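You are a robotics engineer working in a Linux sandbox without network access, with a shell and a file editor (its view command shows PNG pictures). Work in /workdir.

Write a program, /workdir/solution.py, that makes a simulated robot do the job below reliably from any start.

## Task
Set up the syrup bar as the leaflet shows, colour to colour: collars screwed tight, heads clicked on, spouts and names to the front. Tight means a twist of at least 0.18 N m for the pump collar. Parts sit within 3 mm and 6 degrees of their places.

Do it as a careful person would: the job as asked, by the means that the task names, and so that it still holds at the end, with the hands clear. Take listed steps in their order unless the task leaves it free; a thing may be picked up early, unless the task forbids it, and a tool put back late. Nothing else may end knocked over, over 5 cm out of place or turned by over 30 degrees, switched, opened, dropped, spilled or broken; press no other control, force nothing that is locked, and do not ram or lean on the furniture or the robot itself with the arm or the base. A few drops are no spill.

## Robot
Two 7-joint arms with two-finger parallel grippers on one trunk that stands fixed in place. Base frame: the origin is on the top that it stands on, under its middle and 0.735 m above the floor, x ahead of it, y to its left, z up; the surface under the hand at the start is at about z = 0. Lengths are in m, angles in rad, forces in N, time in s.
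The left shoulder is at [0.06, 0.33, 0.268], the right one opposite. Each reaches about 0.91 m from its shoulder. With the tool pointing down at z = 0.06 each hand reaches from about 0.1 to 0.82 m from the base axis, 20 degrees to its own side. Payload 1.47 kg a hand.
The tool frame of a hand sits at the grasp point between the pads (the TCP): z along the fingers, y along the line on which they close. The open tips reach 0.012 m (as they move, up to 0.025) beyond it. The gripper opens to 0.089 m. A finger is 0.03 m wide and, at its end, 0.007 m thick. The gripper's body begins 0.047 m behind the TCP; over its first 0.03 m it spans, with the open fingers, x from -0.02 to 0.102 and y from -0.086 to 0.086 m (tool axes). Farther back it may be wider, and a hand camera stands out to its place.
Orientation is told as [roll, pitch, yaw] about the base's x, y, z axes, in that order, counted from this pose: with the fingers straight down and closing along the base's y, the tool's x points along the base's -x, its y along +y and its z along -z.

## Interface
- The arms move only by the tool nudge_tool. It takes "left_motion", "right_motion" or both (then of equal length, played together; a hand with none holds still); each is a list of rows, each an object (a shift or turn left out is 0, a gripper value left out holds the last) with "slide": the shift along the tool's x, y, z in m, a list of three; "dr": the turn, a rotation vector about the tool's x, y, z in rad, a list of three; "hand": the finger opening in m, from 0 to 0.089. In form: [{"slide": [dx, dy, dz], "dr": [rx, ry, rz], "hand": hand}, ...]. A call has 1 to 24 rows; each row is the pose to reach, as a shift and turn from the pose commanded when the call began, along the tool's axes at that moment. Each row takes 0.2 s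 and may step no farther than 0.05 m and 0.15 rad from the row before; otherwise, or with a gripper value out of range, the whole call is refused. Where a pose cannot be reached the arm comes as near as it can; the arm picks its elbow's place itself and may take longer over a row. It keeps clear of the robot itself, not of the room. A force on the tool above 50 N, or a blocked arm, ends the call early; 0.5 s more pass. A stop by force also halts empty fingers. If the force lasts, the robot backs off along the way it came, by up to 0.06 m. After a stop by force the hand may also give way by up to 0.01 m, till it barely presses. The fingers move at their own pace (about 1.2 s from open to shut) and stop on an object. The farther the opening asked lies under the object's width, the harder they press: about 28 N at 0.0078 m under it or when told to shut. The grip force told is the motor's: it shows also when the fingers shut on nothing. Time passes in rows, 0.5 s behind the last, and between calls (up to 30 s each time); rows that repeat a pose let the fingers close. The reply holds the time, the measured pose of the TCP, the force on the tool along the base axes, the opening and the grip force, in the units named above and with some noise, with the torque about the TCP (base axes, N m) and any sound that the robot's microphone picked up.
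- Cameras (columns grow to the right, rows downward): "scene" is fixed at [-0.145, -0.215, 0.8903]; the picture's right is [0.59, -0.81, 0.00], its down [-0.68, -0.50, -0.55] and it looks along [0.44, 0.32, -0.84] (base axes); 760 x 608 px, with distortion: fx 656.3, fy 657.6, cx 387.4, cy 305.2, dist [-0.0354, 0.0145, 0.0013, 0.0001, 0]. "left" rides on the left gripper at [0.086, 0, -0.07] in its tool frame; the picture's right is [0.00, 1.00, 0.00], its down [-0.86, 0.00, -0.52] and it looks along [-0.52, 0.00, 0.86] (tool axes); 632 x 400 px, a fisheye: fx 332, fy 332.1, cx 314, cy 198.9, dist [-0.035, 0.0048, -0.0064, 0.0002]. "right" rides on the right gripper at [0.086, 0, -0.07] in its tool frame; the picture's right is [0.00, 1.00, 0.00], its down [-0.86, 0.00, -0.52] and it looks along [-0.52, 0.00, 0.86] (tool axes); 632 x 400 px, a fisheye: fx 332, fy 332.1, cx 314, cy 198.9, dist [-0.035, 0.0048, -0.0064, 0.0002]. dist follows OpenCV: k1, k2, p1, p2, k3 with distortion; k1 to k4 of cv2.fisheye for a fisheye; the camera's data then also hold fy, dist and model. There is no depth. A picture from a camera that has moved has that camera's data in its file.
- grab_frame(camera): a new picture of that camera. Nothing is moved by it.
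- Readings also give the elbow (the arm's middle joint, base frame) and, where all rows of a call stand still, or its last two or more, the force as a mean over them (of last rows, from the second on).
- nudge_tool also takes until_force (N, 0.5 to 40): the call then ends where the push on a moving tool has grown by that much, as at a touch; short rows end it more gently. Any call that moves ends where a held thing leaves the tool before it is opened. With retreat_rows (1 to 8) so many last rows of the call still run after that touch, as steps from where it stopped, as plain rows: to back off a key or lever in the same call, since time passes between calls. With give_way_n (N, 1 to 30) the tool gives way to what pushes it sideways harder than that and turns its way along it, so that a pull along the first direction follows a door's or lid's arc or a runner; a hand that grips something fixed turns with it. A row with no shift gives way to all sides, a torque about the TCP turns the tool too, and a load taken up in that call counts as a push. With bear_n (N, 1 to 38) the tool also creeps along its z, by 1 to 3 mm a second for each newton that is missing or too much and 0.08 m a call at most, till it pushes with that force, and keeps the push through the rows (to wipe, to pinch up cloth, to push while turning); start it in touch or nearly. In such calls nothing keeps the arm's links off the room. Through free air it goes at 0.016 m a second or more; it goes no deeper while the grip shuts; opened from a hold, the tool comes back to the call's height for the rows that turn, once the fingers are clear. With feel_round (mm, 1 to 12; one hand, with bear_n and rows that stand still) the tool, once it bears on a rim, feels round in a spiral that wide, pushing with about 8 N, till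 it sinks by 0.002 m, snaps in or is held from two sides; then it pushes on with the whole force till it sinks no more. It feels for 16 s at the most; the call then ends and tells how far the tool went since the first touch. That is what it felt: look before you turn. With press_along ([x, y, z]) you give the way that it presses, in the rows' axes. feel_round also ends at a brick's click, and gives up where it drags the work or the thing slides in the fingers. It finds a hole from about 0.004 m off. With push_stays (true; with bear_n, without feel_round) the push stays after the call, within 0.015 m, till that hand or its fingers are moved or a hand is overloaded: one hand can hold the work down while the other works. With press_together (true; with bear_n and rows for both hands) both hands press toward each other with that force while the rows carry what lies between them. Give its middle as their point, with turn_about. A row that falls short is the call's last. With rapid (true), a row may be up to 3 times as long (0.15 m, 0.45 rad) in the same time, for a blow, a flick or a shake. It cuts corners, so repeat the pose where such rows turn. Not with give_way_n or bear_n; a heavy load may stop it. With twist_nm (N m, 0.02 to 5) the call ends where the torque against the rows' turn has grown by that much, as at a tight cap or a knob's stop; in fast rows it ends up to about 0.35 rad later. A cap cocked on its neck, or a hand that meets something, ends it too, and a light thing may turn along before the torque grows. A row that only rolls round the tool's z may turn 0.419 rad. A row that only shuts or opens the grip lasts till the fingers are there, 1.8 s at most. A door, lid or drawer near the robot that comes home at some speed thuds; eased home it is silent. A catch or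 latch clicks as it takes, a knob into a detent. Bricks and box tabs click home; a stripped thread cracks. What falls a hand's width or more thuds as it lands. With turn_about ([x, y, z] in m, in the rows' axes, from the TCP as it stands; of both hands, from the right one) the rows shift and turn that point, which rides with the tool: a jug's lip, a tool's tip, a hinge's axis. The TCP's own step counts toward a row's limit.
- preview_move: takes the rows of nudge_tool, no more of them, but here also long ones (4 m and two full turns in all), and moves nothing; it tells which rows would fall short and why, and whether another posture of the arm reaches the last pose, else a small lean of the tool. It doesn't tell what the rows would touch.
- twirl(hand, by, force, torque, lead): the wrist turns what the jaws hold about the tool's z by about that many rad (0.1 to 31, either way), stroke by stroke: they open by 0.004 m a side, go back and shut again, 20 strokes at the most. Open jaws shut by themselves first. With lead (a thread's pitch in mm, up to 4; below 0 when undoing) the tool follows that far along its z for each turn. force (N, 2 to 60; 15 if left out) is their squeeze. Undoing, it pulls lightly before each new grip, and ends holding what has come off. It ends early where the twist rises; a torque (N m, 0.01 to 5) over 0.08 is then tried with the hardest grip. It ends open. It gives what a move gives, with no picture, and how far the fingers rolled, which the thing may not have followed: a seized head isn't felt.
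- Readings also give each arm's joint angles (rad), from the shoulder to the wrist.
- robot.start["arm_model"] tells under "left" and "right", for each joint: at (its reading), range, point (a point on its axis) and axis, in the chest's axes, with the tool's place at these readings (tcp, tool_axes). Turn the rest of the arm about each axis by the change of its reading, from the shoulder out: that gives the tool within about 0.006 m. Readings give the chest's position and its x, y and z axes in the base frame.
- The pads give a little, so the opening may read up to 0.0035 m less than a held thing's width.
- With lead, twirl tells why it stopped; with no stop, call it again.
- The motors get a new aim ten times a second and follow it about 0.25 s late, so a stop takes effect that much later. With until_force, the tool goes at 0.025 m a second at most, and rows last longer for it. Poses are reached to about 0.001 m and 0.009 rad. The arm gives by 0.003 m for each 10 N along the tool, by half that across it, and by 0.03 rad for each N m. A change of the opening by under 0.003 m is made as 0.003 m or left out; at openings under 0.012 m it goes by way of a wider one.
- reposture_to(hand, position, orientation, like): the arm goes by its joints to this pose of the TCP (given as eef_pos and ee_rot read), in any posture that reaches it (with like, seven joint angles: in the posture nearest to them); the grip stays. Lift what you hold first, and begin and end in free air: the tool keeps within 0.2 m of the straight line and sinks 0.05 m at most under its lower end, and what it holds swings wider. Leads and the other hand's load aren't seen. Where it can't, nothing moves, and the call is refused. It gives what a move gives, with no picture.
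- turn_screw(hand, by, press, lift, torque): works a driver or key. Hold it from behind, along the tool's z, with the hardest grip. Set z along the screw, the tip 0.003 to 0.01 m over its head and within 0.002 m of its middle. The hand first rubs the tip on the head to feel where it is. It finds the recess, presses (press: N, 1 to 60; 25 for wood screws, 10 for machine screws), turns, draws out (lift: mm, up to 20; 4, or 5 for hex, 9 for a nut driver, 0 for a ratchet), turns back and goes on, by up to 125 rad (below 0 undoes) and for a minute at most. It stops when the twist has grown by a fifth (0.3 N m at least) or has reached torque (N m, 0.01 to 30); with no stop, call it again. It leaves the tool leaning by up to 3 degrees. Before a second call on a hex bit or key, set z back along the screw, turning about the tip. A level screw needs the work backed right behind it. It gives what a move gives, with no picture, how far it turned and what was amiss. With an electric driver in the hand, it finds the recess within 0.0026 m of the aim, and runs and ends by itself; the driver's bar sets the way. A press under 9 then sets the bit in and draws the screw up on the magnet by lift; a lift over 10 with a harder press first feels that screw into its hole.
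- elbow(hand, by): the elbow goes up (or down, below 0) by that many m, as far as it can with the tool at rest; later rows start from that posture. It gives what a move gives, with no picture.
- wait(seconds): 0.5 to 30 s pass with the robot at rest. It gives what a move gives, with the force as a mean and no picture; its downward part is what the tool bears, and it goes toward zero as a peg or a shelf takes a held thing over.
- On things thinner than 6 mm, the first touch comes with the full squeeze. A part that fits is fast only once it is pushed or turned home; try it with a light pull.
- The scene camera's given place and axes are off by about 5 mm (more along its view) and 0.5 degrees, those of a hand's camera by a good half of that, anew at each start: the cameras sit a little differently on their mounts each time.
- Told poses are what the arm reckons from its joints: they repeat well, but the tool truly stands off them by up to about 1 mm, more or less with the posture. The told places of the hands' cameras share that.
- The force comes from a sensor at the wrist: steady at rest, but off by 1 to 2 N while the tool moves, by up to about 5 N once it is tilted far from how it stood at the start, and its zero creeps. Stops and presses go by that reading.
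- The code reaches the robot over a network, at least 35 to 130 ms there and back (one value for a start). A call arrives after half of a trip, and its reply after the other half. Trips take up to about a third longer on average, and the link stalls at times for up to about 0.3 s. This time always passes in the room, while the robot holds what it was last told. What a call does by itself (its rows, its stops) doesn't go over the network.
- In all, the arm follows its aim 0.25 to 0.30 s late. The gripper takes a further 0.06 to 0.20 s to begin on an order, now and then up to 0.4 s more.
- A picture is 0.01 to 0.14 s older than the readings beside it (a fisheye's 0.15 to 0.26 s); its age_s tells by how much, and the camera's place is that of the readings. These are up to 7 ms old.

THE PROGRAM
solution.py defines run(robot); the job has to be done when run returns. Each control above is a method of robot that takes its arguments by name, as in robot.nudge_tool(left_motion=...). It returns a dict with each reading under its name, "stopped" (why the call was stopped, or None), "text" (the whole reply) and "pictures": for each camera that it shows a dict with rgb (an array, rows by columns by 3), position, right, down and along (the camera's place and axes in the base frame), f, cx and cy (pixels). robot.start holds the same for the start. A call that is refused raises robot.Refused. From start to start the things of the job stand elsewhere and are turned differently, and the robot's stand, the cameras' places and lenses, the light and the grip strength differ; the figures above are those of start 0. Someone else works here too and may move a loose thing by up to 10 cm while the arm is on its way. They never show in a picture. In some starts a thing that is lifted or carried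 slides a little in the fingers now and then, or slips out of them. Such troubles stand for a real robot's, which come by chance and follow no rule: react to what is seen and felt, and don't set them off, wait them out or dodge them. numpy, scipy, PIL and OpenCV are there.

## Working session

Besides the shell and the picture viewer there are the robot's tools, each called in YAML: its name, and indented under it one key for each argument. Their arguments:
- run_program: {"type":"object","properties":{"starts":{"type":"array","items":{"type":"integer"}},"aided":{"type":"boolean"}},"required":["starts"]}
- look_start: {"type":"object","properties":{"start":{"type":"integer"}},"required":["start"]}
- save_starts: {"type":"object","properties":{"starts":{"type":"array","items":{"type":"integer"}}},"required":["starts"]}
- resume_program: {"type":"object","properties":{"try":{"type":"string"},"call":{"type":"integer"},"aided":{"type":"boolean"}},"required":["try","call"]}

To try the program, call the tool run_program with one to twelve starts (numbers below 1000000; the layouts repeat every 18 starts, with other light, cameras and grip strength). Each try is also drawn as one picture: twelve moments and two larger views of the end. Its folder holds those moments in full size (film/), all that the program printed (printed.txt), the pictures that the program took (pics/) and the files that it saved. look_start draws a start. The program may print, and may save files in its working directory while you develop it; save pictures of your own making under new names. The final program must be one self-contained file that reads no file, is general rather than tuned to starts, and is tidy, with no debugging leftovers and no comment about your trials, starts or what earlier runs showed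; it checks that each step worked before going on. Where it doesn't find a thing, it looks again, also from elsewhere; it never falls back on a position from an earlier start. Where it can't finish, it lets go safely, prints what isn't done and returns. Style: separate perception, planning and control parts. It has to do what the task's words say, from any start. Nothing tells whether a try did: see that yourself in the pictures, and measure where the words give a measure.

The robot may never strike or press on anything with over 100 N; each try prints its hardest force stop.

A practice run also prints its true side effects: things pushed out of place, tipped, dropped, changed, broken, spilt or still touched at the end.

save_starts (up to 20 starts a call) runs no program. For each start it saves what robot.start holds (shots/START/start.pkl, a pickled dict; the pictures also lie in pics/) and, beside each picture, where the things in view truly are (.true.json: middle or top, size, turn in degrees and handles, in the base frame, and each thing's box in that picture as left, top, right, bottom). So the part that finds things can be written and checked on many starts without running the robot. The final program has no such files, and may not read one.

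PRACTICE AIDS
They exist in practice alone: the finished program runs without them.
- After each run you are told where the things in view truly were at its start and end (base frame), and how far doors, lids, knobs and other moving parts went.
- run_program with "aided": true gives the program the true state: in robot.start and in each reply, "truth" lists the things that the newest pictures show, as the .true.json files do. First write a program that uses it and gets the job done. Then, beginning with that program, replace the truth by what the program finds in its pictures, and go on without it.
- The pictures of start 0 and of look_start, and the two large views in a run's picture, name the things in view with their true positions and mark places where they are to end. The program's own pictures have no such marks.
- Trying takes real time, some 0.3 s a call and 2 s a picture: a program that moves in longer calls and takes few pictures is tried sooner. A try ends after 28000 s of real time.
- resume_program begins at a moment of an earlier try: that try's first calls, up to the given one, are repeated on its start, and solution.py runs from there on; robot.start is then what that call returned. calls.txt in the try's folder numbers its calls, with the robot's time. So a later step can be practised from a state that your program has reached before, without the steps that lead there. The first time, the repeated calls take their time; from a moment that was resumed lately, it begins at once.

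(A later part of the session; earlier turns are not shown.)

run_program:
  starts: [1,3,6,8,9,12,13,15]
  aided: true

```text
start 1: the program ran to its end; ended at 1785 s after 1083 calls; force stops 0; side effects: none; picture: runs/027_start1/film.png
truly, at the start (base frame, m): syrup caddy middle [0.326, 0.101, 0.02], turned -90.0 degrees; yellow syrup bottle middle [0.203, 0.105, 0.061], turned 69.0 degrees; yellow syrup pump middle [0.436, 0.286, 0.088], turned -93.0 degrees; yellow name card middle [0.448, -0.2, 0.028], turned -88.0 degrees; red syrup bottle middle [0.303, 0.54, 0.061], turned -64.0 degrees; red syrup pump middle [0.442, 0.409, 0.088], turned -93.0 degrees; red name card middle [0.451, -0.28, 0.028], turned -88.0 degrees; green syrup bottle middle [0.174, 0.267, 0.061], turned -148.0 degrees; green syrup pump middle [0.439, 0.347, 0.088], turned -93.0 degrees; green name card middle [0.445, -0.12, 0.028], turned -88.0 degrees; pump collar middle [0.136, -0.044, 0.009], turned 57.0 degrees; yellow pump head middle [0.238, -0.156, 0.012], turned -43.0 degrees; pump collar middle [0.127, -0.144, 0.009], turned -92.0 degrees; red pump head middle [0.215, -0.086, 0.012], turned -115.0 degrees; pump collar middle [0.145, -0.246, 0.009], turned -105.0 degrees; green pump head middle [0.362, -0.191, 0.012], turned -81.0 degrees
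truly, at the end (base frame, m): syrup caddy middle [0.397, 0.059, 0.02], turned -89.0 degrees; yellow syrup bottle middle [0.414, 0.14, 0.075], turned -178.0 degrees; yellow syrup pump middle [0.458, 0.231, 0.028], turned 115.0 degrees; yellow name card middle [0.448, -0.2, 0.028], turned -88.0 degrees; red syrup bottle middle [0.303, 0.54, 0.061], turned -64.0 degrees; red syrup pump middle [0.442, 0.41, 0.088], turned -93.0 degrees; red name card middle [0.451, -0.28, 0.028], turned -88.0 degrees; green syrup bottle middle [0.418, -0.021, 0.075], turned 1.0 degrees; green syrup pump middle [0.418, -0.02, 0.104], turned 178.0 degrees; green name card middle [0.445, -0.12, 0.028], turned -88.0 degrees; pump collar middle [0.136, -0.044, 0.009], turned 57.0 degrees; yellow pump head middle [0.238, -0.156, 0.012], turned -43.0 degrees; pump collar middle [0.127, -0.144, 0.009], turned -92.0 degrees; red pump head middle [0.215, -0.086, 0.012], turned -115.0 degrees; pump collar middle [0.122, -0.248, 0.009], turned 95.0 degrees; green pump head middle [0.362, -0.191, 0.012], turned -81.0 degrees
Trouble: tossed yellow bottle
Trouble: the right hand did not get through: out of reach
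Trouble: the right hand did not get through: out of reach
OK yellow bottle
Trouble: tossed yellow pump
Trouble: out of sight or reach: yellow pump
Trouble: out of sight or reach: yellow pump
Trouble: out of sight or reach: yellow pump
Trouble: out of sight or reach: yellow pump
Trouble: out of sight or reach: yellow pump
Trouble: out of sight or reach: yellow pump
FAILED yellow pump
Trouble: tossed green collar
Trouble: out of sight or reach: green collar
Trouble: out of sight or reach: green collar
Trouble: the right hand did not get through: out of reach
Trouble: the right hand did not get through: out of reach
Trouble: the right hand did not get through: out of reach
Trouble: the right hand did not get through: out of reach
FAILED green collar
Trouble: the right hand did not get through: out of reach
Trouble: the right hand did not get through: out of reach
Trouble: the right hand did not get through: out of reach
Trouble: the right hand did not get through: out of reach
Trouble: the right hand did not get through: out of reach
Trouble: the right hand did not get through: out of reach
Trouble: the right hand did not get through: out of reach
FAILED red head
Trouble: the right hand did not get through: out of reach
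Trouble: the right hand did not get through: out of reach
Trouble: the right hand did not get through: out of reach
Trouble: the right hand did not get through: out of reach
Trouble: the right hand did not get through: out of reach
Trouble: the right hand did not get through: out of reach
Trouble: the right hand did not get through: out of reach
FAILED green card
Trouble: the right hand did not get through: out of reach
Trouble: the right hand did not get through: out of reach
Trouble: the right hand did not get through: out of reach
Trouble: the right hand did not get through: out of reach
Trouble: the right hand did not get through: out of reach
Trouble: the right hand did not get through: out of reach
Trouble: the work so far is not as it was
FAILED red card
Not done: red card
done 3 pictures 212 cpu 259

start 3: the program ran to its end; ended at 2146 s after 1241 calls; force stops 0; side effects: none; picture: runs/027_start3/film.png
truly, at the start (base frame, m): syrup caddy middle [0.417, 0.164, 0.02], turned -82.0 degrees; yellow syrup bottle middle [0.196, 0.308, 0.061], turned -9.0 degrees; yellow syrup pump middle [0.401, 0.359, 0.088], turned -110.0 degrees; yellow name card middle [0.423, -0.155, 0.028], turned -96.0 degrees; red syrup bottle middle [0.278, 0.513, 0.061], turned -34.0 degrees; red syrup pump middle [0.444, 0.476, 0.088], turned -110.0 degrees; red name card middle [0.415, -0.234, 0.028], turned -96.0 degrees; green syrup bottle middle [0.211, 0.151, 0.061], turned 81.0 degrees; green syrup pump middle [0.423, 0.418, 0.088], turned -110.0 degrees; green name card middle [0.432, -0.075, 0.028], turned -96.0 degrees; pump collar middle [0.243, 0.016, 0.009], turned -16.0 degrees; yellow pump head middle [0.28, -0.096, 0.012], turned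 -21.0 degrees; pump collar middle [0.17, -0.027, 0.009], turned 99.0 degrees; red pump head middle [0.331, -0.029, 0.012], turned -108.0 degrees; pump collar middle [0.16, -0.149, 0.009], turned -104.0 degrees; green pump head middle [0.351, -0.103, 0.012], turned -82.0 degrees
truly, at the end (base frame, m): syrup caddy middle [0.417, 0.164, 0.02], turned -82.0 degrees; yellow syrup bottle middle [0.424, 0.246, 0.075], turned 8.0 degrees; yellow syrup pump middle [0.424, 0.246, 0.104], turned -70.0 degrees; yellow name card middle [0.423, -0.155, 0.028], turned -96.0 degrees; red syrup bottle middle [0.278, 0.513, 0.061], turned -34.0 degrees; red syrup pump middle [0.444, 0.476, 0.088], turned -110.0 degrees; red name card middle [0.415, -0.234, 0.028], turned -96.0 degrees; green syrup bottle middle [0.211, 0.151, 0.061], turned 81.0 degrees; green syrup pump middle [0.423, 0.418, 0.088], turned -110.0 degrees; green name card middle [0.487, 0.001, 0.002], turned -74.0 degrees; pump collar middle [0.243, 0.016, 0.009], turned -16.0 degrees; yellow pump head middle [0.322, 0.37, 0.009], turned -111.0 degrees; pump collar middle [0.17, -0.027, 0.009], turned 99.0 degrees; red pump head middle [0.299, -0.037, 0.009], turned 82.0 degrees; pump collar middle [0.424, 0.246, 0.132], turned -174.0 degrees; green pump head middle [0.351, -0.103, 0.012], turned -82.0 degrees
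Trouble: tossed yellow bottle
OK yellow bottle
Trouble: tossed yellow pump
Trouble: the yellow pump lies otherwise in the fingers than it seemed
OK yellow pump
Trouble: not where it was: yellow collar
Trouble: tossed yellow collar
OK yellow collar
Trouble: tossed yellow head
Trouble: out of sight or reach: yellow head
Trouble: out of sight or reach: yellow head
Trouble: out of sight or reach: yellow head
Trouble: out of sight or reach: yellow head
Trouble: out of sight or reach: yellow head
Trouble: out of sight or reach: yellow head
FAILED yellow head
Trouble: tossed green card
Trouble: the green card lies otherwise in the fingers than it seemed
Trouble: the green card lies otherwise in the fingers than it seemed
Trouble: the green card lies otherwise in the fingers than it seemed
Trouble: the green card lies otherwise in the fingers than it seemed
Trouble: the green card lies otherwise in the fingers than it seemed
Trouble: the green card lies otherwise in the fingers than it seemed
FAILED green card
Trouble: out of sight or reach: red card
Trouble: out of sight or reach: red card
Trouble: out of sight or reach: red card
Trouble: out of sight or reach: red card
Trouble: out of sight or reach: red card
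Trouble: out of sight or reach: red card
Trouble: out of sight or reach: red card
FAILED red card
Not done: red card
done 3 pictures 273 cpu 199

start 6: the program ran to its end; ended at 2276 s after 1299 calls; force stops 0; side effects: none; picture: runs/027_start6/film.png
truly, at the start (base frame, m): syrup caddy middle [0.386, 0.177, 0.02], turned -86.0 degrees; yellow syrup bottle middle [0.214, 0.212, 0.061], turned -67.0 degrees; yellow syrup pump middle [0.469, 0.396, 0.088], turned -99.0 degrees; yellow name card middle [0.44, -0.103, 0.028], turned -97.0 degrees; red syrup bottle middle [0.37, 0.649, 0.061], turned 130.0 degrees; red syrup pump middle [0.489, 0.519, 0.088], turned -99.0 degrees; red name card middle [0.43, -0.182, 0.028], turned -97.0 degrees; green syrup bottle middle [0.23, 0.094, 0.061], turned 8.0 degrees; green syrup pump middle [0.479, 0.457, 0.088], turned -99.0 degrees; green name card middle [0.45, -0.023, 0.028], turned -97.0 degrees; pump collar middle [0.214, 0.019, 0.009], turned -99.0 degrees; yellow pump head middle [0.256, -0.125, 0.012], turned -86.0 degrees; pump collar middle [0.216, -0.062, 0.009], turned -76.0 degrees; red pump head middle [0.354, -0.007, 0.012], turned -86.0 degrees; pump collar middle [0.271, -0.181, 0.009], turned 88.0 degrees; green pump head middle [0.299, -0.07, 0.012], turned -80.0 degrees
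truly, at the end (base frame, m): syrup caddy middle [0.386, 0.177, 0.02], turned -86.0 degrees; yellow syrup bottle middle [0.398, 0.258, 0.075], turned -85.0 degrees; yellow syrup pump middle [0.398, 0.258, 0.104], turned -40.0 degrees; yellow name card middle [0.443, -0.103, 0.028], turned -96.0 degrees; red syrup bottle middle [0.37, 0.649, 0.061], turned 130.0 degrees; red syrup pump middle [0.489, 0.518, 0.088], turned -99.0 degrees; red name card middle [0.303, -0.002, 0.002], turned -170.0 degrees; green syrup bottle middle [0.23, 0.094, 0.061], turned 8.0 degrees; green syrup pump middle [0.479, 0.457, 0.088], turned -99.0 degrees; green name card middle [0.451, -0.023, 0.028], turned -96.0 degrees; pump collar middle [0.398, 0.258, 0.132], turned 27.0 degrees; yellow pump head middle [0.305, -0.09, 0.009], turned -43.0 degrees; pump collar middle [0.216, -0.062, 0.009], turned -76.0 degrees; red pump head middle [0.411, 0.026, 0.021], turned -96.0 degrees; pump collar middle [0.271, -0.181, 0.009], turned 88.0 degrees; green pump head middle [0.298, -0.07, 0.012], turned -79.0 degrees
Trouble: tossed yellow bottle
OK yellow bottle
Trouble: tossed yellow pump
OK yellow pump
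Trouble: tossed yellow collar
OK yellow collar
Trouble: not where it was: yellow head
Trouble: tossed yellow head
Trouble: out of sight or reach: yellow head
Trouble: out of sight or reach: yellow head
Trouble: out of sight or reach: yellow head
Trouble: out of sight or reach: yellow head
Trouble: out of sight or reach: yellow head
FAILED yellow head
Trouble: out of sight or reach: green card
Trouble: out of sight or reach: green card
Trouble: out of sight or reach: green card
Trouble: out of sight or reach: green card
Trouble: out of sight or reach: green card
Trouble: out of sight or reach: green card
Trouble: out of sight or reach: green card
FAILED green card
Trouble: tossed red card
Trouble: the right hand did not get through: stopped in row 8 (right hand): the force on the tool changed by as much as was asked; the commanded pose now lies on the row's line, as far along as the tool got
Trouble: there is no room for the hand at the red card
Trouble: not where it was: red card
Trouble: the red card is not seen in the fingers
Trouble: the red card is not seen in the fingers
Trouble: the red card lies otherwise in the fingers than it seemed
FAILED red card
Not done: red card
done 3 pictures 276 cpu 226

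start 8: the program ran to its end; ended at 2141 s after 1240 calls; force stops 0; side effects: none; picture: runs/027_start8/film.png
truly, at the start (base frame, m): syrup caddy middle [0.259, 0.145, 0.02], turned 9.0 degrees; yellow syrup bottle middle [0.143, 0.459, 0.061], turned 160.0 degrees; yellow syrup pump middle [0.345, 0.434, 0.088], turned -83.0 degrees; yellow name card middle [0.395, -0.041, 0.028], turned -79.0 degrees; red syrup bottle middle [0.225, 0.263, 0.061], turned 141.0 degrees; red syrup pump middle [0.33, 0.557, 0.088], turned -83.0 degrees; red name card middle [0.41, -0.12, 0.028], turned -79.0 degrees; green syrup bottle middle [0.548, 0.451, 0.061], turned 142.0 degrees; green syrup pump middle [0.338, 0.495, 0.088], turned -83.0 degrees; green name card middle [0.38, 0.037, 0.028], turned -79.0 degrees; pump collar middle [0.162, 0.024, 0.009], turned -63.0 degrees; yellow pump head middle [0.284, -0.142, 0.012], turned -119.0 degrees; pump collar middle [0.116, -0.062, 0.009], turned -56.0 degrees; red pump head middle [0.31, -0.01, 0.012], turned -65.0 degrees; pump collar middle [0.192, -0.097, 0.009], turned 91.0 degrees; green pump head middle [0.305, -0.07, 0.012], turned -98.0 degrees
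truly, at the end (base frame, m): syrup caddy middle [0.259, 0.145, 0.02], turned 9.0 degrees; yellow syrup bottle middle [0.143, 0.459, 0.061], turned 160.0 degrees; yellow name card middle [0.395, -0.041, 0.028], turned -79.0 degrees; red syrup bottle middle [0.257, 0.163, 0.075], turned 9.0 degrees; red syrup pump middle [0.257, 0.163, 0.104], turned 165.0 degrees; red name card middle [0.353, -0.098, 0.002], turned -179.0 degrees; green syrup bottle middle [0.548, 0.451, 0.061], turned 142.0 degrees; green syrup pump middle [0.338, 0.495, 0.088], turned -83.0 degrees; green name card middle [0.373, -0.147, 0.01], turned -169.0 degrees; pump collar middle [0.257, 0.163, 0.132], turned -98.0 degrees; yellow pump head middle [0.284, -0.142, 0.012], turned -119.0 degrees; pump collar middle [0.116, -0.062, 0.009], turned -56.0 degrees; red pump head middle [0.259, 0.147, 0.18], turned 9.0 degrees; pump collar middle [0.192, -0.097, 0.009], turned 91.0 degrees; green pump head middle [0.302, -0.068, 0.012], turned -99.0 degrees; card rail middle [0.395, -0.041, 0.008], turned -79.0 degrees
Trouble: tossed red bottle
OK red bottle
Trouble: tossed red pump
Trouble: the right hand did not get through: out of reach
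OK red pump
Trouble: tossed red collar
OK red collar
Trouble: tossed red head
OK red head
Trouble: tossed green card
Trouble: the green card lies otherwise in the fingers than it seemed
Trouble: the green card lies otherwise in the fingers than it seemed
Trouble: the green card lies otherwise in the fingers than it seemed
Trouble: the green card lies otherwise in the fingers than it seemed
Trouble: the green card lies otherwise in the fingers than it seemed
Trouble: the green card is not seen in the fingers
FAILED green card
Trouble: tossed red card
Trouble: out of sight or reach: red card
Trouble: out of sight or reach: red card
Trouble: out of sight or reach: red card
Trouble: out of sight or reach: red card
Trouble: out of sight or reach: red card
Trouble: out of sight or reach: red card
FAILED red card
Not done: red card
done 4 pictures 258 cpu 196

start 9: the program ran to its end; ended at 3098 s after 1878 calls; force stops 0; side effects: none; picture: runs/027_start9/film.png
truly, at the start (base frame, m): syrup caddy middle [0.167, 0.083, 0.02], turned 105.0 degrees; yellow syrup bottle middle [0.397, 0.005, 0.061], turned -120.0 degrees; yellow syrup pump middle [0.451, 0.224, 0.088], turned -89.0 degrees; yellow name card middle [0.443, -0.165, 0.028], turned -93.0 degrees; red syrup bottle middle [0.348, 0.092, 0.061], turned 30.0 degrees; red syrup pump middle [0.448, 0.348, 0.088], turned -89.0 degrees; red name card middle [0.439, -0.245, 0.028], turned -93.0 degrees; green syrup bottle middle [0.296, 0.557, 0.061], turned -105.0 degrees; green syrup pump middle [0.449, 0.286, 0.088], turned -89.0 degrees; green name card middle [0.447, -0.085, 0.028], turned -93.0 degrees; pump collar middle [0.304, -0.018, 0.009], turned -103.0 degrees; yellow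 pump head middle [0.285, -0.232, 0.012], turned -102.0 degrees; pump collar middle [0.182, -0.16, 0.009], turned -97.0 degrees; red pump head middle [0.225, -0.088, 0.012], turned -88.0 degrees; pump collar middle [0.193, -0.261, 0.009], turned 167.0 degrees; green pump head middle [0.31, -0.082, 0.012], turned -99.0 degrees
truly, at the end (base frame, m): syrup caddy middle [0.167, 0.083, 0.02], turned 105.0 degrees; yellow syrup bottle middle [0.397, 0.006, 0.061], turned -120.0 degrees; yellow syrup pump middle [0.451, 0.224, 0.088], turned -89.0 degrees; yellow name card middle [0.443, -0.165, 0.028], turned -93.0 degrees; red syrup bottle middle [0.151, 0.077, 0.075], turned 15.0 degrees; red syrup pump middle [0.151, 0.077, 0.104], turned -158.0 degrees; red name card middle [0.462, -0.39, 0.002], turned 135.0 degrees; green syrup bottle middle [0.129, 0.155, 0.075], turned -75.0 degrees; green syrup pump middle [0.439, 0.235, 0.016], turned -84.0 degrees; green name card middle [0.266, 0.499, 0.002], turned 91.0 degrees; pump collar middle [0.303, -0.022, 0.009], turned -101.0 degrees; yellow pump head middle [0.285, -0.232, 0.012], turned -102.0 degrees; pump collar middle [0.189, -0.16, 0.009], turned -96.0 degrees; red pump head middle [0.166, 0.081, 0.18], turned 106.0 degrees; pump collar middle [0.151, 0.077, 0.132], turned -158.0 degrees; green pump head middle [0.31, -0.082, 0.012], turned -99.0 degrees
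Trouble: tossed green bottle
OK green bottle
Trouble: tossed green pump
Trouble: out of sight or reach: green pump
Trouble: out of sight or reach: green pump
Trouble: out of sight or reach: green pump
Trouble: out of sight or reach: green pump
Trouble: out of sight or reach: green pump
Trouble: out of sight or reach: green pump
FAILED green pump
Trouble: tossed red collar
Trouble: not where it was: yellow collar
Trouble: the red collar is not seen in the fingers
OK red collar
Trouble: tossed red head
OK red head
Trouble: tossed green card
Trouble: the green card does not go in
Trouble: the green card does not go in
Trouble: the green card does not go in
Trouble: the green card does not go in
Trouble: the green card does not go in
Trouble: the green card does not go in
FAILED green card
Trouble: tossed red card
Trouble: the red card lies otherwise in the fingers than it seemed
Trouble: the other hand did not close on the red card
Trouble: the red card lies otherwise in the fingers than it seemed
Trouble: the red card lies otherwise in the fingers than it seemed
Trouble: the red card lies otherwise in the fingers than it seemed
Trouble: the red card is not seen in the fingers
FAILED red card
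Not done: red card
done 5 pictures 387 cpu 242

start 12: the program ran to its end; ended at 2562 s after 1485 calls; force stops 1, the hardest at 50 N; side effects: none; picture: runs/027_start12/film.png
truly, at the start (base frame, m): syrup caddy middle [0.322, 0.123, 0.02], turned -79.0 degrees; yellow syrup bottle middle [0.138, 0.088, 0.061], turned -113.0 degrees; yellow syrup pump middle [0.341, 0.36, 0.088], turned -101.0 degrees; yellow name card middle [0.389, -0.143, 0.028], turned -93.0 degrees; red syrup bottle middle [0.111, 0.198, 0.061], turned -52.0 degrees; red syrup pump middle [0.364, 0.482, 0.088], turned -101.0 degrees; red name card middle [0.385, -0.223, 0.028], turned -93.0 degrees; green syrup bottle middle [0.227, 0.312, 0.061], turned 49.0 degrees; green syrup pump middle [0.352, 0.421, 0.088], turned -101.0 degrees; green name card middle [0.394, -0.064, 0.028], turned -93.0 degrees; pump collar middle [0.192, -0.032, 0.009], turned -109.0 degrees; yellow pump head middle [0.184, -0.118, 0.012], turned -90.0 degrees; pump collar middle [0.084, -0.064, 0.009], turned -84.0 degrees; red pump head middle [0.265, -0.079, 0.012], turned -42.0 degrees; pump collar middle [0.073, -0.131, 0.009], turned -52.0 degrees; green pump head middle [0.261, -0.177, 0.012], turned -111.0 degrees
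truly, at the end (base frame, m): syrup caddy middle [0.322, 0.123, 0.02], turned -79.0 degrees; yellow syrup bottle middle [0.138, 0.088, 0.061], turned -113.0 degrees; yellow syrup pump middle [0.34, 0.36, 0.088], turned -101.0 degrees; yellow name card middle [0.391, -0.142, 0.028], turned -93.0 degrees; red syrup bottle middle [0.34, 0.127, 0.075], turned 101.0 degrees; red syrup pump middle [0.34, 0.127, 0.104], turned -175.0 degrees; red name card middle [0.385, -0.222, 0.028], turned -93.0 degrees; green syrup bottle middle [0.355, 0.047, 0.075], turned -79.0 degrees; green syrup pump middle [0.414, 0.124, 0.01], turned -165.0 degrees; green name card middle [0.3, 0.038, 0.047], turned -79.0 degrees; pump collar middle [0.192, -0.032, 0.009], turned -109.0 degrees; yellow pump head middle [0.184, -0.118, 0.012], turned -90.0 degrees; pump collar middle [0.34, 0.127, 0.132], turned -43.0 degrees; red pump head middle [0.324, 0.124, 0.18], turned -79.0 degrees; pump collar middle [0.073, -0.131, 0.009], turned -52.0 degrees; green pump head middle [0.261, -0.177, 0.012], turned -111.0 degrees
Trouble: tossed green bottle
OK green bottle
Trouble: tossed green pump
Trouble: out of sight or reach: green pump
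Trouble: out of sight or reach: green pump
Trouble: out of sight or reach: green pump
Trouble: out of sight or reach: green pump
Trouble: out of sight or reach: green pump
Trouble: out of sight or reach: green pump
FAILED green pump
Trouble: the red bottle seems to have slipped in the fingers
Trouble: the red bottle seems to have slipped in the fingers
Trouble: tossed red collar
OK red collar
Trouble: tossed red head
Trouble: the left hand did not get through: stopped in row 8 (left hand): the force on the tool changed by as much as was asked; the commanded pose now lies on the row's line, as far along as the tool got
Trouble: there is no room for the hand at the red head
Trouble: out of sight or reach: red head
Trouble: out of sight or reach: red head
Trouble: the left hand did not get through: stopped in row 8 (left hand): the force on the tool changed by as much as was asked; the commanded pose now lies on the row's line, as far along as the tool got
OK red head
Trouble: tossed green card
OK green card
Trouble: out of sight or reach: red card
Trouble: out of sight or reach: red card
Trouble: out of sight or reach: red card
Trouble: out of sight or reach: red card
Trouble: out of sight or reach: red card
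Trouble: out of sight or reach: red card
Trouble: out of sight or reach: red card
FAILED red card
Not done: red card
done 6 pictures 307 cpu 235

start 13: the program ran to its end; ended at 3001 s after 1700 calls; force stops 0; side effects: none; picture: runs/027_start13/film.png
truly, at the start (base frame, m): syrup caddy middle [0.32, 0.038, 0.02], turned 9.0 degrees; yellow syrup bottle middle [0.173, 0.236, 0.061], turned 159.0 degrees; yellow syrup pump middle [0.401, 0.267, 0.088], turned -110.0 degrees; yellow name card middle [0.419, -0.199, 0.028], turned -91.0 degrees; red syrup bottle middle [0.558, 0.338, 0.061], turned 87.0 degrees; red syrup pump middle [0.443, 0.384, 0.088], turned -110.0 degrees; red name card middle [0.417, -0.279, 0.028], turned -91.0 degrees; green syrup bottle middle [0.37, 0.178, 0.061], turned 133.0 degrees; green syrup pump middle [0.422, 0.325, 0.088], turned -110.0 degrees; green name card middle [0.421, -0.119, 0.028], turned -91.0 degrees; pump collar middle [0.123, 0.013, 0.009], turned -95.0 degrees; yellow pump head middle [0.348, -0.262, 0.012], turned -106.0 degrees; pump collar middle [0.183, -0.165, 0.009], turned -128.0 degrees; red pump head middle [0.352, -0.099, 0.012], turned -94.0 degrees; pump collar middle [0.201, -0.293, 0.009], turned -131.0 degrees; green pump head middle [0.239, -0.096, 0.012], turned -65.0 degrees
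truly, at the end (base frame, m): syrup caddy middle [0.32, 0.038, 0.02], turned 9.0 degrees; yellow syrup bottle middle [0.238, 0.043, 0.075], turned -83.0 degrees; yellow syrup pump middle [0.238, 0.044, 0.104], turned 21.0 degrees; yellow name card middle [0.419, -0.199, 0.028], turned -91.0 degrees; red syrup bottle middle [0.558, 0.338, 0.061], turned 87.0 degrees; red syrup pump middle [0.443, 0.384, 0.088], turned -110.0 degrees; red name card middle [0.326, 0.001, 0.047], turned 10.0 degrees; green syrup bottle middle [0.396, 0.068, 0.075], turned 100.0 degrees; green syrup pump middle [0.396, 0.067, 0.104], turned -128.0 degrees; green name card middle [0.409, -0.053, 0.002], turned 91.0 degrees; pump collar middle [0.08, -0.006, 0.009], turned 58.0 degrees; yellow pump head middle [0.348, -0.262, 0.012], turned -106.0 degrees; pump collar middle [0.183, -0.165, 0.009], turned -128.0 degrees; red pump head middle [0.352, -0.099, 0.012], turned -94.0 degrees; pump collar middle [0.396, 0.068, 0.132], turned -167.0 degrees; green pump head middle [0.399, 0.052, 0.18], turned 8.0 degrees
Trouble: the right hand did not get through: stopped in row 4 (right hand): the held thing left the tool; the commanded pose is now the measured one
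Trouble: tossed yellow bottle
OK yellow bottle
Trouble: tossed yellow pump
Trouble: the yellow pump seems to have slipped in the fingers
OK yellow pump
Trouble: tossed yellow collar
Trouble: out of sight or reach: yellow collar
Trouble: out of sight or reach: yellow collar
Trouble: out of sight or reach: yellow collar
Trouble: out of sight or reach: yellow collar
Trouble: out of sight or reach: yellow collar
Trouble: out of sight or reach: yellow collar
FAILED yellow collar
Trouble: the left hand did not get through: stopped in row 6 (left hand): the held thing left the tool; the commanded pose is now the measured one
Trouble: tossed green head
OK green head
Trouble: the left hand did not get through: stopped in row 7 (left hand): the held thing left the tool; the commanded pose is now the measured one
Trouble: tossed green card
Trouble: the green card lies otherwise in the fingers than it seemed
Trouble: the green card lies otherwise in the fingers than it seemed
Trouble: the green card lies otherwise in the fingers than it seemed
Trouble: the green card lies otherwise in the fingers than it seemed
Trouble: the green card is not seen in the fingers
FAILED green card
Trouble: tossed red card
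OK red card
The syrup bar is set up.
done 7 pictures 350 cpu 242

start 15: the program ran to its end; ended at 2889 s after 1577 calls; force stops 0; side effects: none; picture: runs/027_start15/film.png
truly, at the start (base frame, m): syrup caddy middle [0.319, 0.216, 0.02], turned -18.0 degrees; yellow syrup bottle middle [0.263, 0.367, 0.061], turned -1.0 degrees; yellow syrup pump middle [0.353, 0.416, 0.088], turned -90.0 degrees; yellow name card middle [0.448, -0.033, 0.028], turned -78.0 degrees; red syrup bottle middle [0.2, 0.541, 0.061], turned -102.0 degrees; red syrup pump middle [0.352, 0.54, 0.088], turned -90.0 degrees; red name card middle [0.464, -0.111, 0.028], turned -78.0 degrees; green syrup bottle middle [0.412, 0.627, 0.061], turned 28.0 degrees; green syrup pump middle [0.352, 0.478, 0.088], turned -90.0 degrees; green name card middle [0.432, 0.045, 0.028], turned -78.0 degrees; pump collar middle [0.224, 0.026, 0.009], turned -77.0 degrees; yellow pump head middle [0.263, -0.049, 0.012], turned -67.0 degrees; pump collar middle [0.116, 0.032, 0.009], turned -86.0 degrees; red pump head middle [0.324, 0.068, 0.012], turned -94.0 degrees; pump collar middle [0.16, -0.11, 0.009], turned -59.0 degrees; green pump head middle [0.356, -0.055, 0.012], turned -109.0 degrees
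truly, at the end (base frame, m): syrup caddy middle [0.319, 0.216, 0.02], turned -18.0 degrees; yellow syrup bottle middle [0.263, 0.367, 0.061], turned -1.0 degrees; yellow syrup pump middle [0.352, 0.415, 0.088], turned -89.0 degrees; yellow name card middle [0.449, -0.036, 0.028], turned -78.0 degrees; red syrup bottle middle [0.325, 0.233, 0.075], turned 163.0 degrees; red syrup pump middle [0.326, 0.233, 0.104], turned -134.0 degrees; red name card middle [0.577, -0.052, 0.002], turned -74.0 degrees; green syrup bottle middle [0.4, 0.209, 0.075], turned -18.0 degrees; green syrup pump middle [0.305, 0.352, 0.028], turned -62.0 degrees; green name card middle [0.461, 0.124, 0.002], turned 78.0 degrees; pump collar middle [0.224, 0.026, 0.009], turned -77.0 degrees; yellow pump head middle [0.263, -0.049, 0.012], turned -67.0 degrees; pump collar middle [0.116, 0.032, 0.009], turned -86.0 degrees; red pump head middle [0.321, 0.218, 0.18], turned -18.0 degrees; pump collar middle [0.325, 0.233, 0.132], turned 35.0 degrees; green pump head middle [0.356, -0.055, 0.012], turned -109.0 degrees
Trouble: tossed green bottle
OK green bottle
Trouble: tossed green pump
Trouble: out of sight or reach: green pump
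Trouble: out of sight or reach: green pump
Trouble: out of sight or reach: green pump
Trouble: out of sight or reach: green pump
Trouble: out of sight or reach: green pump
Trouble: out of sight or reach: green pump
FAILED green pump
Trouble: the red bottle seems to have slipped in the fingers
Trouble: tossed red collar
Trouble: the red collar lies otherwise in the fingers than it seemed
Trouble: the other hand did not close on the red collar
Trouble: the red collar is not seen in the fingers
OK red collar
Trouble: tossed red head
OK red head
Trouble: tossed green card
Trouble: the right hand did not get through: stopped in row 6 (right hand): the force on the tool changed by as much as was asked; the commanded pose now lies on the row's line, as far along as the tool got
Trouble: the green card lies otherwise in the fingers than it seemed
Trouble: the green card is not seen in the fingers
Trouble: the green card is not seen in the fingers
Trouble: the green card is not seen in the fingers
Trouble: the green card is not seen in the fingers
FAILED green card
Trouble: tossed red card
Trouble: the red card lies otherwise in the fingers than it seemed
Trouble: the red card lies otherwise in the fingers than it seemed
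Trouble: the other hand did not close on the red card
Trouble: the red card lies otherwise in the fingers than it seemed
Trouble: the red card lies otherwise in the fingers than it seemed
Trouble: the other hand did not close on the red card
FAILED red card
Not done: red card
done 5 pictures 328 cpu 238
```

```bash
cd /workdir; grep -n "out of reach" -B4 runs/027_start1/log.txt | cut -c1-330 | head -60
```

```text
8-  127 p16  MOVED yellow syrup bottle [0.137, 0.193, 0.028] -> [0.14, 0.189, 0.025] 17.0 90
9-  129 p16  TOSSED yellow bottle
10-  129 p16  TROUBLE <run_path>.Trouble: tossed yellow bottle
11-  190 p27  spot yellow bottle [0.148 0.204 0.005] 0.4
12:  207 p27     reply None {'right hand out of reach, approached as far as the arm can': 'row 2 (row 2: the arm would meet the other arm; short by 0.018 m and 0.0 rad)'}
13:  207 p27  TROUBLE <run_path>.Trouble: the right hand did not get through: out of reach
--
18-  386 p44     fit caddy 0.75/0.56 [326.4 100.    0. ] -89.9 0.0  err [ 0.4 -1.   0. ] true -90.0 0
19-  389 p44  took caddy r [293.5  99.6  42.3] F [ 0.2 -0.3  1.5] gap 0.0491 q [ 1.   0.4  0.   2.2 -0.   0.6 -0.5]
20-  394 p44  MOVED syrup caddy [0.326, 0.101, 0.02] -> [0.397, 0.059, 0.02] -89.0 0
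21-  394 p44  dragged [0.405 0.057] -90 caddy r [364.8  54.5  44. ] F [ -5.7   3.5 -11.8] gap 0.0491 q [ 0.9  0.4  0.   2.2  0.   0.6 -0.7]
22:  397 p44  TROUBLE <run_path>.Trouble: the right hand did not get through: out of reach
--
127- 1629 p211    fit green collar 0.61/1.00 [ 122.  -256.4   18.5] -45.4 90.0  err [-0.4 -0.7 -0.5] true 135.0 90
128- 1631 p211 took green collar r [ 128.6 -251.3   33.5] F [-0.6 -0.4  0.6] gap 0.0368 q [ 0.8 -0.4  0.1  3.1  0.1  1.   0. ]
129- 1633 p211 MOVED pump collar [0.116, -0.262, 0.019] -> [0.116, -0.262, 0.049] 134.0 90
130- 1634 p211 MOVED pump collar [0.116, -0.262, 0.049] -> [0.116, -0.262, 0.054] 134.0 90
131: 1634 p211    reply None {'right hand out of reach, approached as far as the arm can': "row 1 (row 1: the arm would meet the robot's body; short by 0.021 m and 0.0 rad)"}
132: 1634 p211 TROUBLE <run_path>.Trouble: the right hand did not get through: out of reach
133: 1637 p211    reply None {'right hand out of reach, approached as far as the arm can': "row 1 (row 1: the arm would meet the robot's body; short by 0.03 m and 0.0 rad)"}
134: 1642 p211    reply None {'right hand out of reach, approached as far as the arm can': "row 1 (row 1: the arm would meet the robot's body; short by 0.03 m and 0.0 rad)"}
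135: 1642 p211 TROUBLE <run_path>.Trouble: the right hand did not get through: out of reach
136: 1645 p211    reply None {'right hand out of reach, approached as far as the arm can': "row 1 (row 1: the arm would meet the robot's body; short by 0.03 m and 0.0 rad)"}
137: 1649 p211    reply None {'right hand out of reach, approached as far as the arm can': "row 1 (row 1: the arm would meet the robot's body; short by 0.03 m and 0.0 rad)"}
138: 1649 p211 TROUBLE <run_path>.Trouble: the right hand did not get through: out of reach
139: 1652 p211    reply None {'right hand out of reach, approached as far as the arm can': "row 1 (row 1: the arm would meet the robot's body; short by 0.03 m and 0.0 rad)"}
140: 1656 p211    reply None {'right hand out of reach, approached as far as the arm can': "row 1 (row 1: the arm would meet the robot's body; short by 0.03 m and 0.0 rad)"}
141: 1656 p211 TROUBLE <run_path>.Trouble: the right hand did not get through: out of reach
142: 1659 p211    reply None {'right hand out of reach, approached as far as the arm can': "row 1 (row 1: the arm would meet the robot's body; short by 0.03 m and 0.0 rad)"}
143: 1662 p211    reply None {'right hand out of reach, approached as far as the arm can': "row 1 (row 1: the arm would meet the robot's body; short by 0.03 m and 0.0 rad)"}
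144: 1665 p211    reply None {'right hand out of reach, approached as far as the arm can': "row 1 (row 1: the arm would meet the robot's body; short by 0.03 m and 0.0 rad)"}
145: 1668 p211    reply None {'right hand out of reach, approached as far as the arm can': "row 1 (row 1: the arm would meet the robot's body; short by 0.03 m and 0.0 rad)"}
146: 1669 p211    reply None {'right hand out of reach, approached as far as the arm can': "row 1 (row 1: the arm would meet the robot's body; short by 0.03 m and 0.0 rad)"}
147: 1669 p211 TROUBLE <run_path>.Trouble: the right hand did not get through: out of reach
148: 1672 p211    reply None {'right hand out of reach, approached as far as the arm can': "row 1 (row 1: the arm would meet the robot's body; short by 0.03 m and 0.0 rad)"}
149: 1673 p211    reply None {'right hand out of reach, approached as far as the arm can': "row 1 (row 1: the arm would meet the robot's body; short by 0.03 m and 0.0 rad)"}
150: 1673 p211 TROUBLE <run_path>.Trouble: the right hand did not get through: out of reach
151: 1676 p211    reply None {'right hand out of reach, approached as far as the arm can': "row 1 (row 1: the arm would meet the robot's body; short by 0.03 m and 0.0 rad)"}
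152: 1676 p211    reply None {'right hand out of reach, approached as far as the arm can': "row 1 (row 1: the arm would meet the robot's body; short by 0.03 m and 0.0 rad)"}
153: 1676 p211 TROUBLE <run_path>.Trouble: the right hand did not get through: out of reach
154: 1679 p211    reply None {'right hand out of reach, approached as far as the arm can': "row 1 (row 1: the arm would meet the robot's body; short by 0.03 m and 0.0 rad)"}
155: 1680 p211    reply None {'right hand out of reach, approached as far as the arm can': "row 1 (row 1: the arm would meet the robot's body; short by 0.03 m and 0.0 rad)"}
156: 1680 p211 TROUBLE <run_path>.Trouble: the right hand did not get through: out of reach
157: 1683 p211    reply None {'right hand out of reach, approached as far as the arm can': "row 1 (row 1: the arm would meet the robot's body; short by 0.03 m and 0.0 rad)"}
158: 1684 p211    reply None {'right hand out of reach, approached as far as the arm can': "row 1 (row 1: the arm would meet the robot's body; short by 0.03 m and 0.0 rad)"}
159: 1684 p211 TROUBLE <run_path>.Trouble: the right hand did not get through: out of reach
160: 1687 p211    reply None {'right hand out of reach, approached as far as the arm can': "row 1 (row 1: the arm would meet the robot's body; short by 0.03 m and 0.0 rad)"}
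161: 1688 p211    reply None {'right hand out of reach, approached as far as the arm can': "row 1 (row 1: the arm would meet the robot's body; short by 0.03 m and 0.0 rad)"}
162: 1688 p211 TROUBLE <run_path>.Trouble: the right hand did not get through: out of reach
163: 1691 p211    reply None {'right hand out of reach, approached as far as the arm can': "row 1 (row 1: the arm would meet the robot's body; short by 0.03 m and 0.0 rad)"}
164: 1692 p211    reply None {'right hand out of reach, approached as far as the arm can': "row 1 (row 1: the arm would meet the robot's body; short by 0.03 m and 0.0 rad)"}
165: 1692 p211 TROUBLE <run_path>.Trouble: the right hand did not get through: out of reach
166: 1694 p211    reply None {'right hand out of reach, approached as far as the arm can': "row 1 (row 1: the arm would meet the robot's body; short by 0.03 m and 0.0 rad)"}
167: 1698 p211    reply None {'right hand out of reach, approached as far as the arm can': "row 1 (row 1: the arm would meet the robot's body; short by 0.03 m and 0.0 rad)"}
168: 1700 p211    reply None {'right hand out of reach, approached as far as the arm can': "row 1 (row 1: the arm would meet the robot's body; short by 0.03 m and 0.0 rad)"}
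169: 1703 p211    reply None {'right hand out of reach, approached as far as the arm can': "row 1 (row 1: the arm would meet the robot's body; short by 0.03 m and 0.0 rad)"}
170: 1704 p211    reply None {'right hand out of reach, approached as far as the arm can': "row 1 (row 1: the arm would meet the robot's body; short by 0.03 m and 0.0 rad)"}
171: 1704 p211 TROUBLE <run_path>.Trouble: the right hand did not get through: out of reach
172: 1707 p211    reply None {'right hand out of reach, approached as far as the arm can': "row 1 (row 1: the arm would meet the robot's body; short by 0.03 m and 0.0 rad)"}
173: 1708 p211    reply None {'right hand out of reach, approached as far as the arm can': "row 1 (row 1: the arm would meet the robot's body; short by 0.03 m and 0.0 rad)"}
```

```bash
cd /workdir && n=$(grep -n "TOSSED green card" runs/027_start3/log.txt | cut -d: -f1); ./lg 027_start3 $n $((n+60)) | grep -v MOVED
```

```text
 1702 p216 TOSSED green card
 1702 p216 TROUBLE tossed green card
 1750 p227 spot green card [ 0.484 -0.004 0.005] 0.43
 1796 p230 marks green card [0.3 0.39 0.3 0.12]
 1796 p230 found green card 0.85 [463.7 -6.3 1.5] 90 err [-0.2 0. -0.5] true -74.0 90
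 1814 p231 fit green card 0.83/1.00 [463.8 -6.4 1.5] -74.0 90.0 err [-0.1 -0.1 -0.5] true -74.0 90
 1825 p232 fit green card 0.95/0.57 [463.9 -6.8 1.5] -74.0 90.0 err [ 0. -0.5 -0.5] true -74.0 90
 1828 p233 fit green card 0.96/0.46 [464. -6.9 1.5] -74.0 90.0 err [ 0.1 -0.6 -0.5] true -74.0 90
 1830 p233 took green card r [480.8 20.1 23.7] F [0.7 0.3 3. ] gap 0.046
 1846 p235 shown green card 0.56/0.35 [319.7 -21.1 431.2] 178.9 125.7 err [-12.7 -0.3 8.7] true 180.0 126 inh [-20.8 0.4 22.2]
 1846 p235 marks green card [0.42 1.14 0.3 0.05]
 1850 p235 TROUBLE the green card lies otherwise in the fingers than it seemed
 1860 p237 shown green card 0.35/0.47 [322.9 -24.5 426.6] -40.9 117.2 err [-18.8 -5. 1.1] true -30.0 63 inh [-21.3 -0.3 21.6]
 1860 p237 marks green card [0.04 0.39 0.06 0.3 ]
 1865 p237 TROUBLE the green card lies otherwise in the fingers than it seemed
 1877 p239 shown green card 0.56/0.32 [254.3 -11.5 365. ] -178.7 126.1 err [-13.2 -0.2 8.5] true -178.0 126 inh [-20.2 0.3 21.7]
 1877 p239 marks green card [0.43 0.94 0.3 0.06]
 1882 p239 TROUBLE the green card lies otherwise in the fingers than it seemed
 1893 p241 shown green card 0.08/0.69 [263.1 -22.2 376.6] -42.6 135.5 err [-16.7 -11.6 -1.8] true -43.0 47 inh [-21.3 0.4 22. ]
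 1893 p241 marks green card [0.05 0.38 0.06 0.3 ]
 1898 p241 TROUBLE the green card lies otherwise in the fingers than it seemed
 1913 p243 shown green card 0.54/0.38 [358.9 -11.4 404.8] 2.7 54.5 err [11.2 -2. -9.8] true 0.0 55 inh [-21.1 -0.7 22. ]
 1913 p243 marks green card [0.41 1.08 0.3 0.05]
 1918 p243 TROUBLE the green card lies otherwise in the fingers than it seemed
 1922 p243 REFUSED right [ 0.311 -0.723 -0.01 2.728 1.691 1.264 1.735] [ 0.18 -0.61 0. 2.58 1.57 1.46 -2.28]
 1925 p243 REFUSED right [ 0.286 -0.698 -0.01 2.695 1.67 1.307 0.731] [ 0.18 -0.61 0. 2.58 1.57 1.46 -2.28]
 1935 p245 shown green card 0.25/0.35 [340.4 -15.3 419.3] -0.5 107.1 err [-13.1 -4.2 -4.5] true -2.0 72 inh [-20.5 -0.2 22. ]
 1935 p245 marks green card [0.76 0.25 0.06 0.3 ]
 1940 p246 shown green card 0.16/0.43 [341. -17.7 418.9] 0.6 106.6 err [-11.7 -8.6 -4.6] true -2.0 72 inh [-20.5 -0.2 22. ]
 1940 p246 marks green card [0.06 0.19 0.06 0.53]
 1944 p246 TROUBLE the green card lies otherwise in the fingers than it seemed
 2027 p257 spot green card [0.484 0. 0.005] 0.42
 2075 p260 marks green card [0.3 0.37 0.3 0.13]
 2075 p260 found green card 0.82 [464.1 -5.5 1.5] 90 err [-0.8 -0.3 -0.5] true -74.0 90
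 2075 p260 TROUBLE out of sight or reach: red card
 2091 p262 found red card [0. 0.6] [ 414.4 -234. 5. ] 0 err [-0.6 -0. 0. ] true -96.0 0
 2091 p262 TROUBLE out of sight or reach: red card
 2100 p264 found red card [0. 0.64] [ 414.3 -234.1 5. ] 0 err [-0.7 -0.1 0. ] true -96.0 0
 2100 p264 TROUBLE out of sight or reach: red card
 2110 p266 found red card [0.66 2. ] [ 414.4 -233.7 5. ] 0 err [-0.6 0.3 0. ] true -96.0 0
 2110 p266 TROUBLE out of sight or reach: red card
 2120 p268 found red card [0. 0.6] [ 414.6 -233.9 5. ] 0 err [-0.4 0.1 0. ] true -96.0 0
 2120 p268 TROUBLE out of sight or reach: red card
 2129 p270 found red card [0. 0.79] [ 414.3 -234.1 5. ] 0 err [-0.7 -0.1 0. ] true -96.0 0
```

```bash
cd /workdir && n=$(grep -n "TOSSED green card" runs/027_start8/log.txt | cut -d: -f1); ./lg 027_start8 $n $((n+70)) | grep -v MOVED
```

```text
 1138 p127 TOSSED green card
 1138 p127 TROUBLE tossed green card
 1195 p138 spot green card [ 0.372 -0.148 0.005] 0.51
 1245 p141 marks green card [0.3 0.04 0.3 0.05]
 1245 p141 found green card 0.77 [ 379.5 -165.4 11.4] 90 err [ 0.2 -0.8 0.4] true -169.0 90
 1257 p142 fit green card 0.97/1.00 [ 379.2 -165.5 11.4] -169.3 90.1 err [-0.1 -0.9 0.4] true -169.0 90
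 1267 p143 fit green card 0.98/1.00 [ 378.8 -165.4 11.4] -169.3 90.1 err [-0.4 -0.8 0.4] true -169.0 90
 1271 p144 fit green card 0.97/1.00 [ 378.6 -165.4 11.4] -169.3 90.1 err [-0.6 -0.8 0.4] true -169.0 90
 1272 p144 took green card r [ 369.8 -144.1 32.8] F [ 0. -0.1 0.7] gap 0.046
 1286 p146 shown green card 0.19/0.42 [330.5 -43.9 392.4] 151.0 50.3 err [ -0.6 -11.3 -9.9] true 152.0 37 inh [-3.6 -0. 21.8]
 1286 p146 marks green card [0.25 0.3 0.48 0.11]
 1290 p146 TROUBLE the green card lies otherwise in the fingers than it seemed
 1302 p148 shown green card 0.08/0.63 [266.7 -24.5 316.2] 151.7 44.5 err [ 8.9 13.4 5.6] true -29.0 140 inh [-3.1 -0.3 22.4]
 1302 p148 marks green card [0.03 0.12 0.36 0.3 ]
 1307 p148 TROUBLE the green card lies otherwise in the fingers than it seemed
 1319 p150 shown green card 0.47/0.32 [256.7 -36. 327.6] 150.9 32.2 err [ -5.4 -6.6 -13. ] true 151.0 32 inh [-3.5 -0.1 22.6]
 1319 p150 marks green card [0.26 0.3 1.51 0.13]
 1323 p150 TROUBLE the green card lies otherwise in the fingers than it seemed
 1335 p152 shown green card 0.07/0.64 [324. -36.7 392.6] 151.5 67.0 err [13.7 17.1 -7.4] true -30.0 122 inh [-2.7 0.5 22.5]
 1335 p152 marks green card [0.04 0.11 0.38 0.86]
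 1340 p152 TROUBLE the green card lies otherwise in the fingers than it seemed
 1351 p154 shown green card 0.64/0.04 [272. -51.2 330.2] -20.7 97.6 err [ 13.3 12. -41.8] true -20.0 93 inh [-2. 0.3 22.4]
 1351 p154 marks green card [0.44 0.3 0.26 0.3 ]
 1356 p154 TROUBLE the green card lies otherwise in the fingers than it seemed
 1365 p156 shown green card 0.43/0.03 [310.5 -41.1 400.8] -34.6 88.4 err [ 8.6 20.9 -37.6] true -15.0 108 inh [-2.3 0.5 23.2]
 1369 p156 TROUBLE the green card is not seen in the fingers
 1447 p167 spot green card [ 0.372 -0.148 0.005] 0.51
 1500 p170 marks green card [0.3 0.05 0.3 0.04]
 1500 p170 found green card 0.76 [ 379.8 -166.2 11.5] 90 err [-0.6 0.3 0.4] true -169.0 90
 1517 p171 fit red card 0.00/0.00 [ 410.1 -120.5 5. ] -79.2 0.0 err [ 0.1 -0.5 -0. ] true -79.0 0
 1527 p172 fit red card 0.98/1.00 [ 409.9 -120.3 5. ] -79.2 0.0 err [-0.1 -0.3 -0. ] true -79.0 0
 1531 p173 fit red card 0.96/0.99 [ 409.8 -120.1 5. ] -79.2 0.0 err [-0.2 -0.1 -0. ] true -79.0 0
 1533 p173 took red card l [ 397.1 -122.8 53.7] F [-1.1 -0.5 1.5] gap 0.052
 1539 p173 reply None {'heard': 'thud'}
 1541 p173 TOSSED red card
 1541 p173 TROUBLE tossed red card
 1599 p184 spot red card [ 0.352 -0.1 0.005] 0.55
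 1646 p187 marks red card [0.3 0.06 0.3 0.09]
 1646 p187 found red card 0.77 [353. -76. 1.5] 90 err [ 0.4 -1. -0.5] true -179.0 90
 1646 p187 TROUBLE out of sight or reach: red card
 1701 p198 spot red card [ 0.352 -0.1 0.005] 0.55
 1742 p201 marks red card [0.3 0.06 0.3 0.1 ]
 1742 p201 found red card 0.76 [352.9 -76.1 1.5] 90 err [ 0.2 -1.1 -0.5] true -179.0 90
 1742 p201 TROUBLE out of sight or reach: red card
 1792 p212 spot red card [ 0.352 -0.1 0.005] 0.54
 1837 p215 marks red card [0.3 0.1 0.3 0.21]
 1837 p215 found red card 0.79 [353. -76. 1.5] 90 err [ 0.2 -1. -0.5] true -179.0 90
 1837 p215 TROUBLE out of sight or reach: red card
 1895 p226 spot red card [ 0.352 -0.1 0.005] 0.55
 1936 p229 marks red card [0.3 0.07 0.3 0.08]
 1936 p229 found red card 0.78 [353.3 -75.9 1.5] 90 err [ 0.5 -0.9 -0.5] true -179.0 90
 1936 p229 TROUBLE out of sight or reach: red card
 1988 p240 spot red card [ 0.352 -0.1 0.005] 0.55
 2034 p243 marks red card [0.3 0.06 0.3 0.1 ]
 2034 p243 found red card 0.78 [353.2 -75.9 1.5] 90 err [ 0.4 -0.9 -0.5] true -179.0 90
 2034 p243 TROUBLE out of sight or reach: red card
 2092 p254 spot red card [ 0.352 -0.1 0.005] 0.55
```

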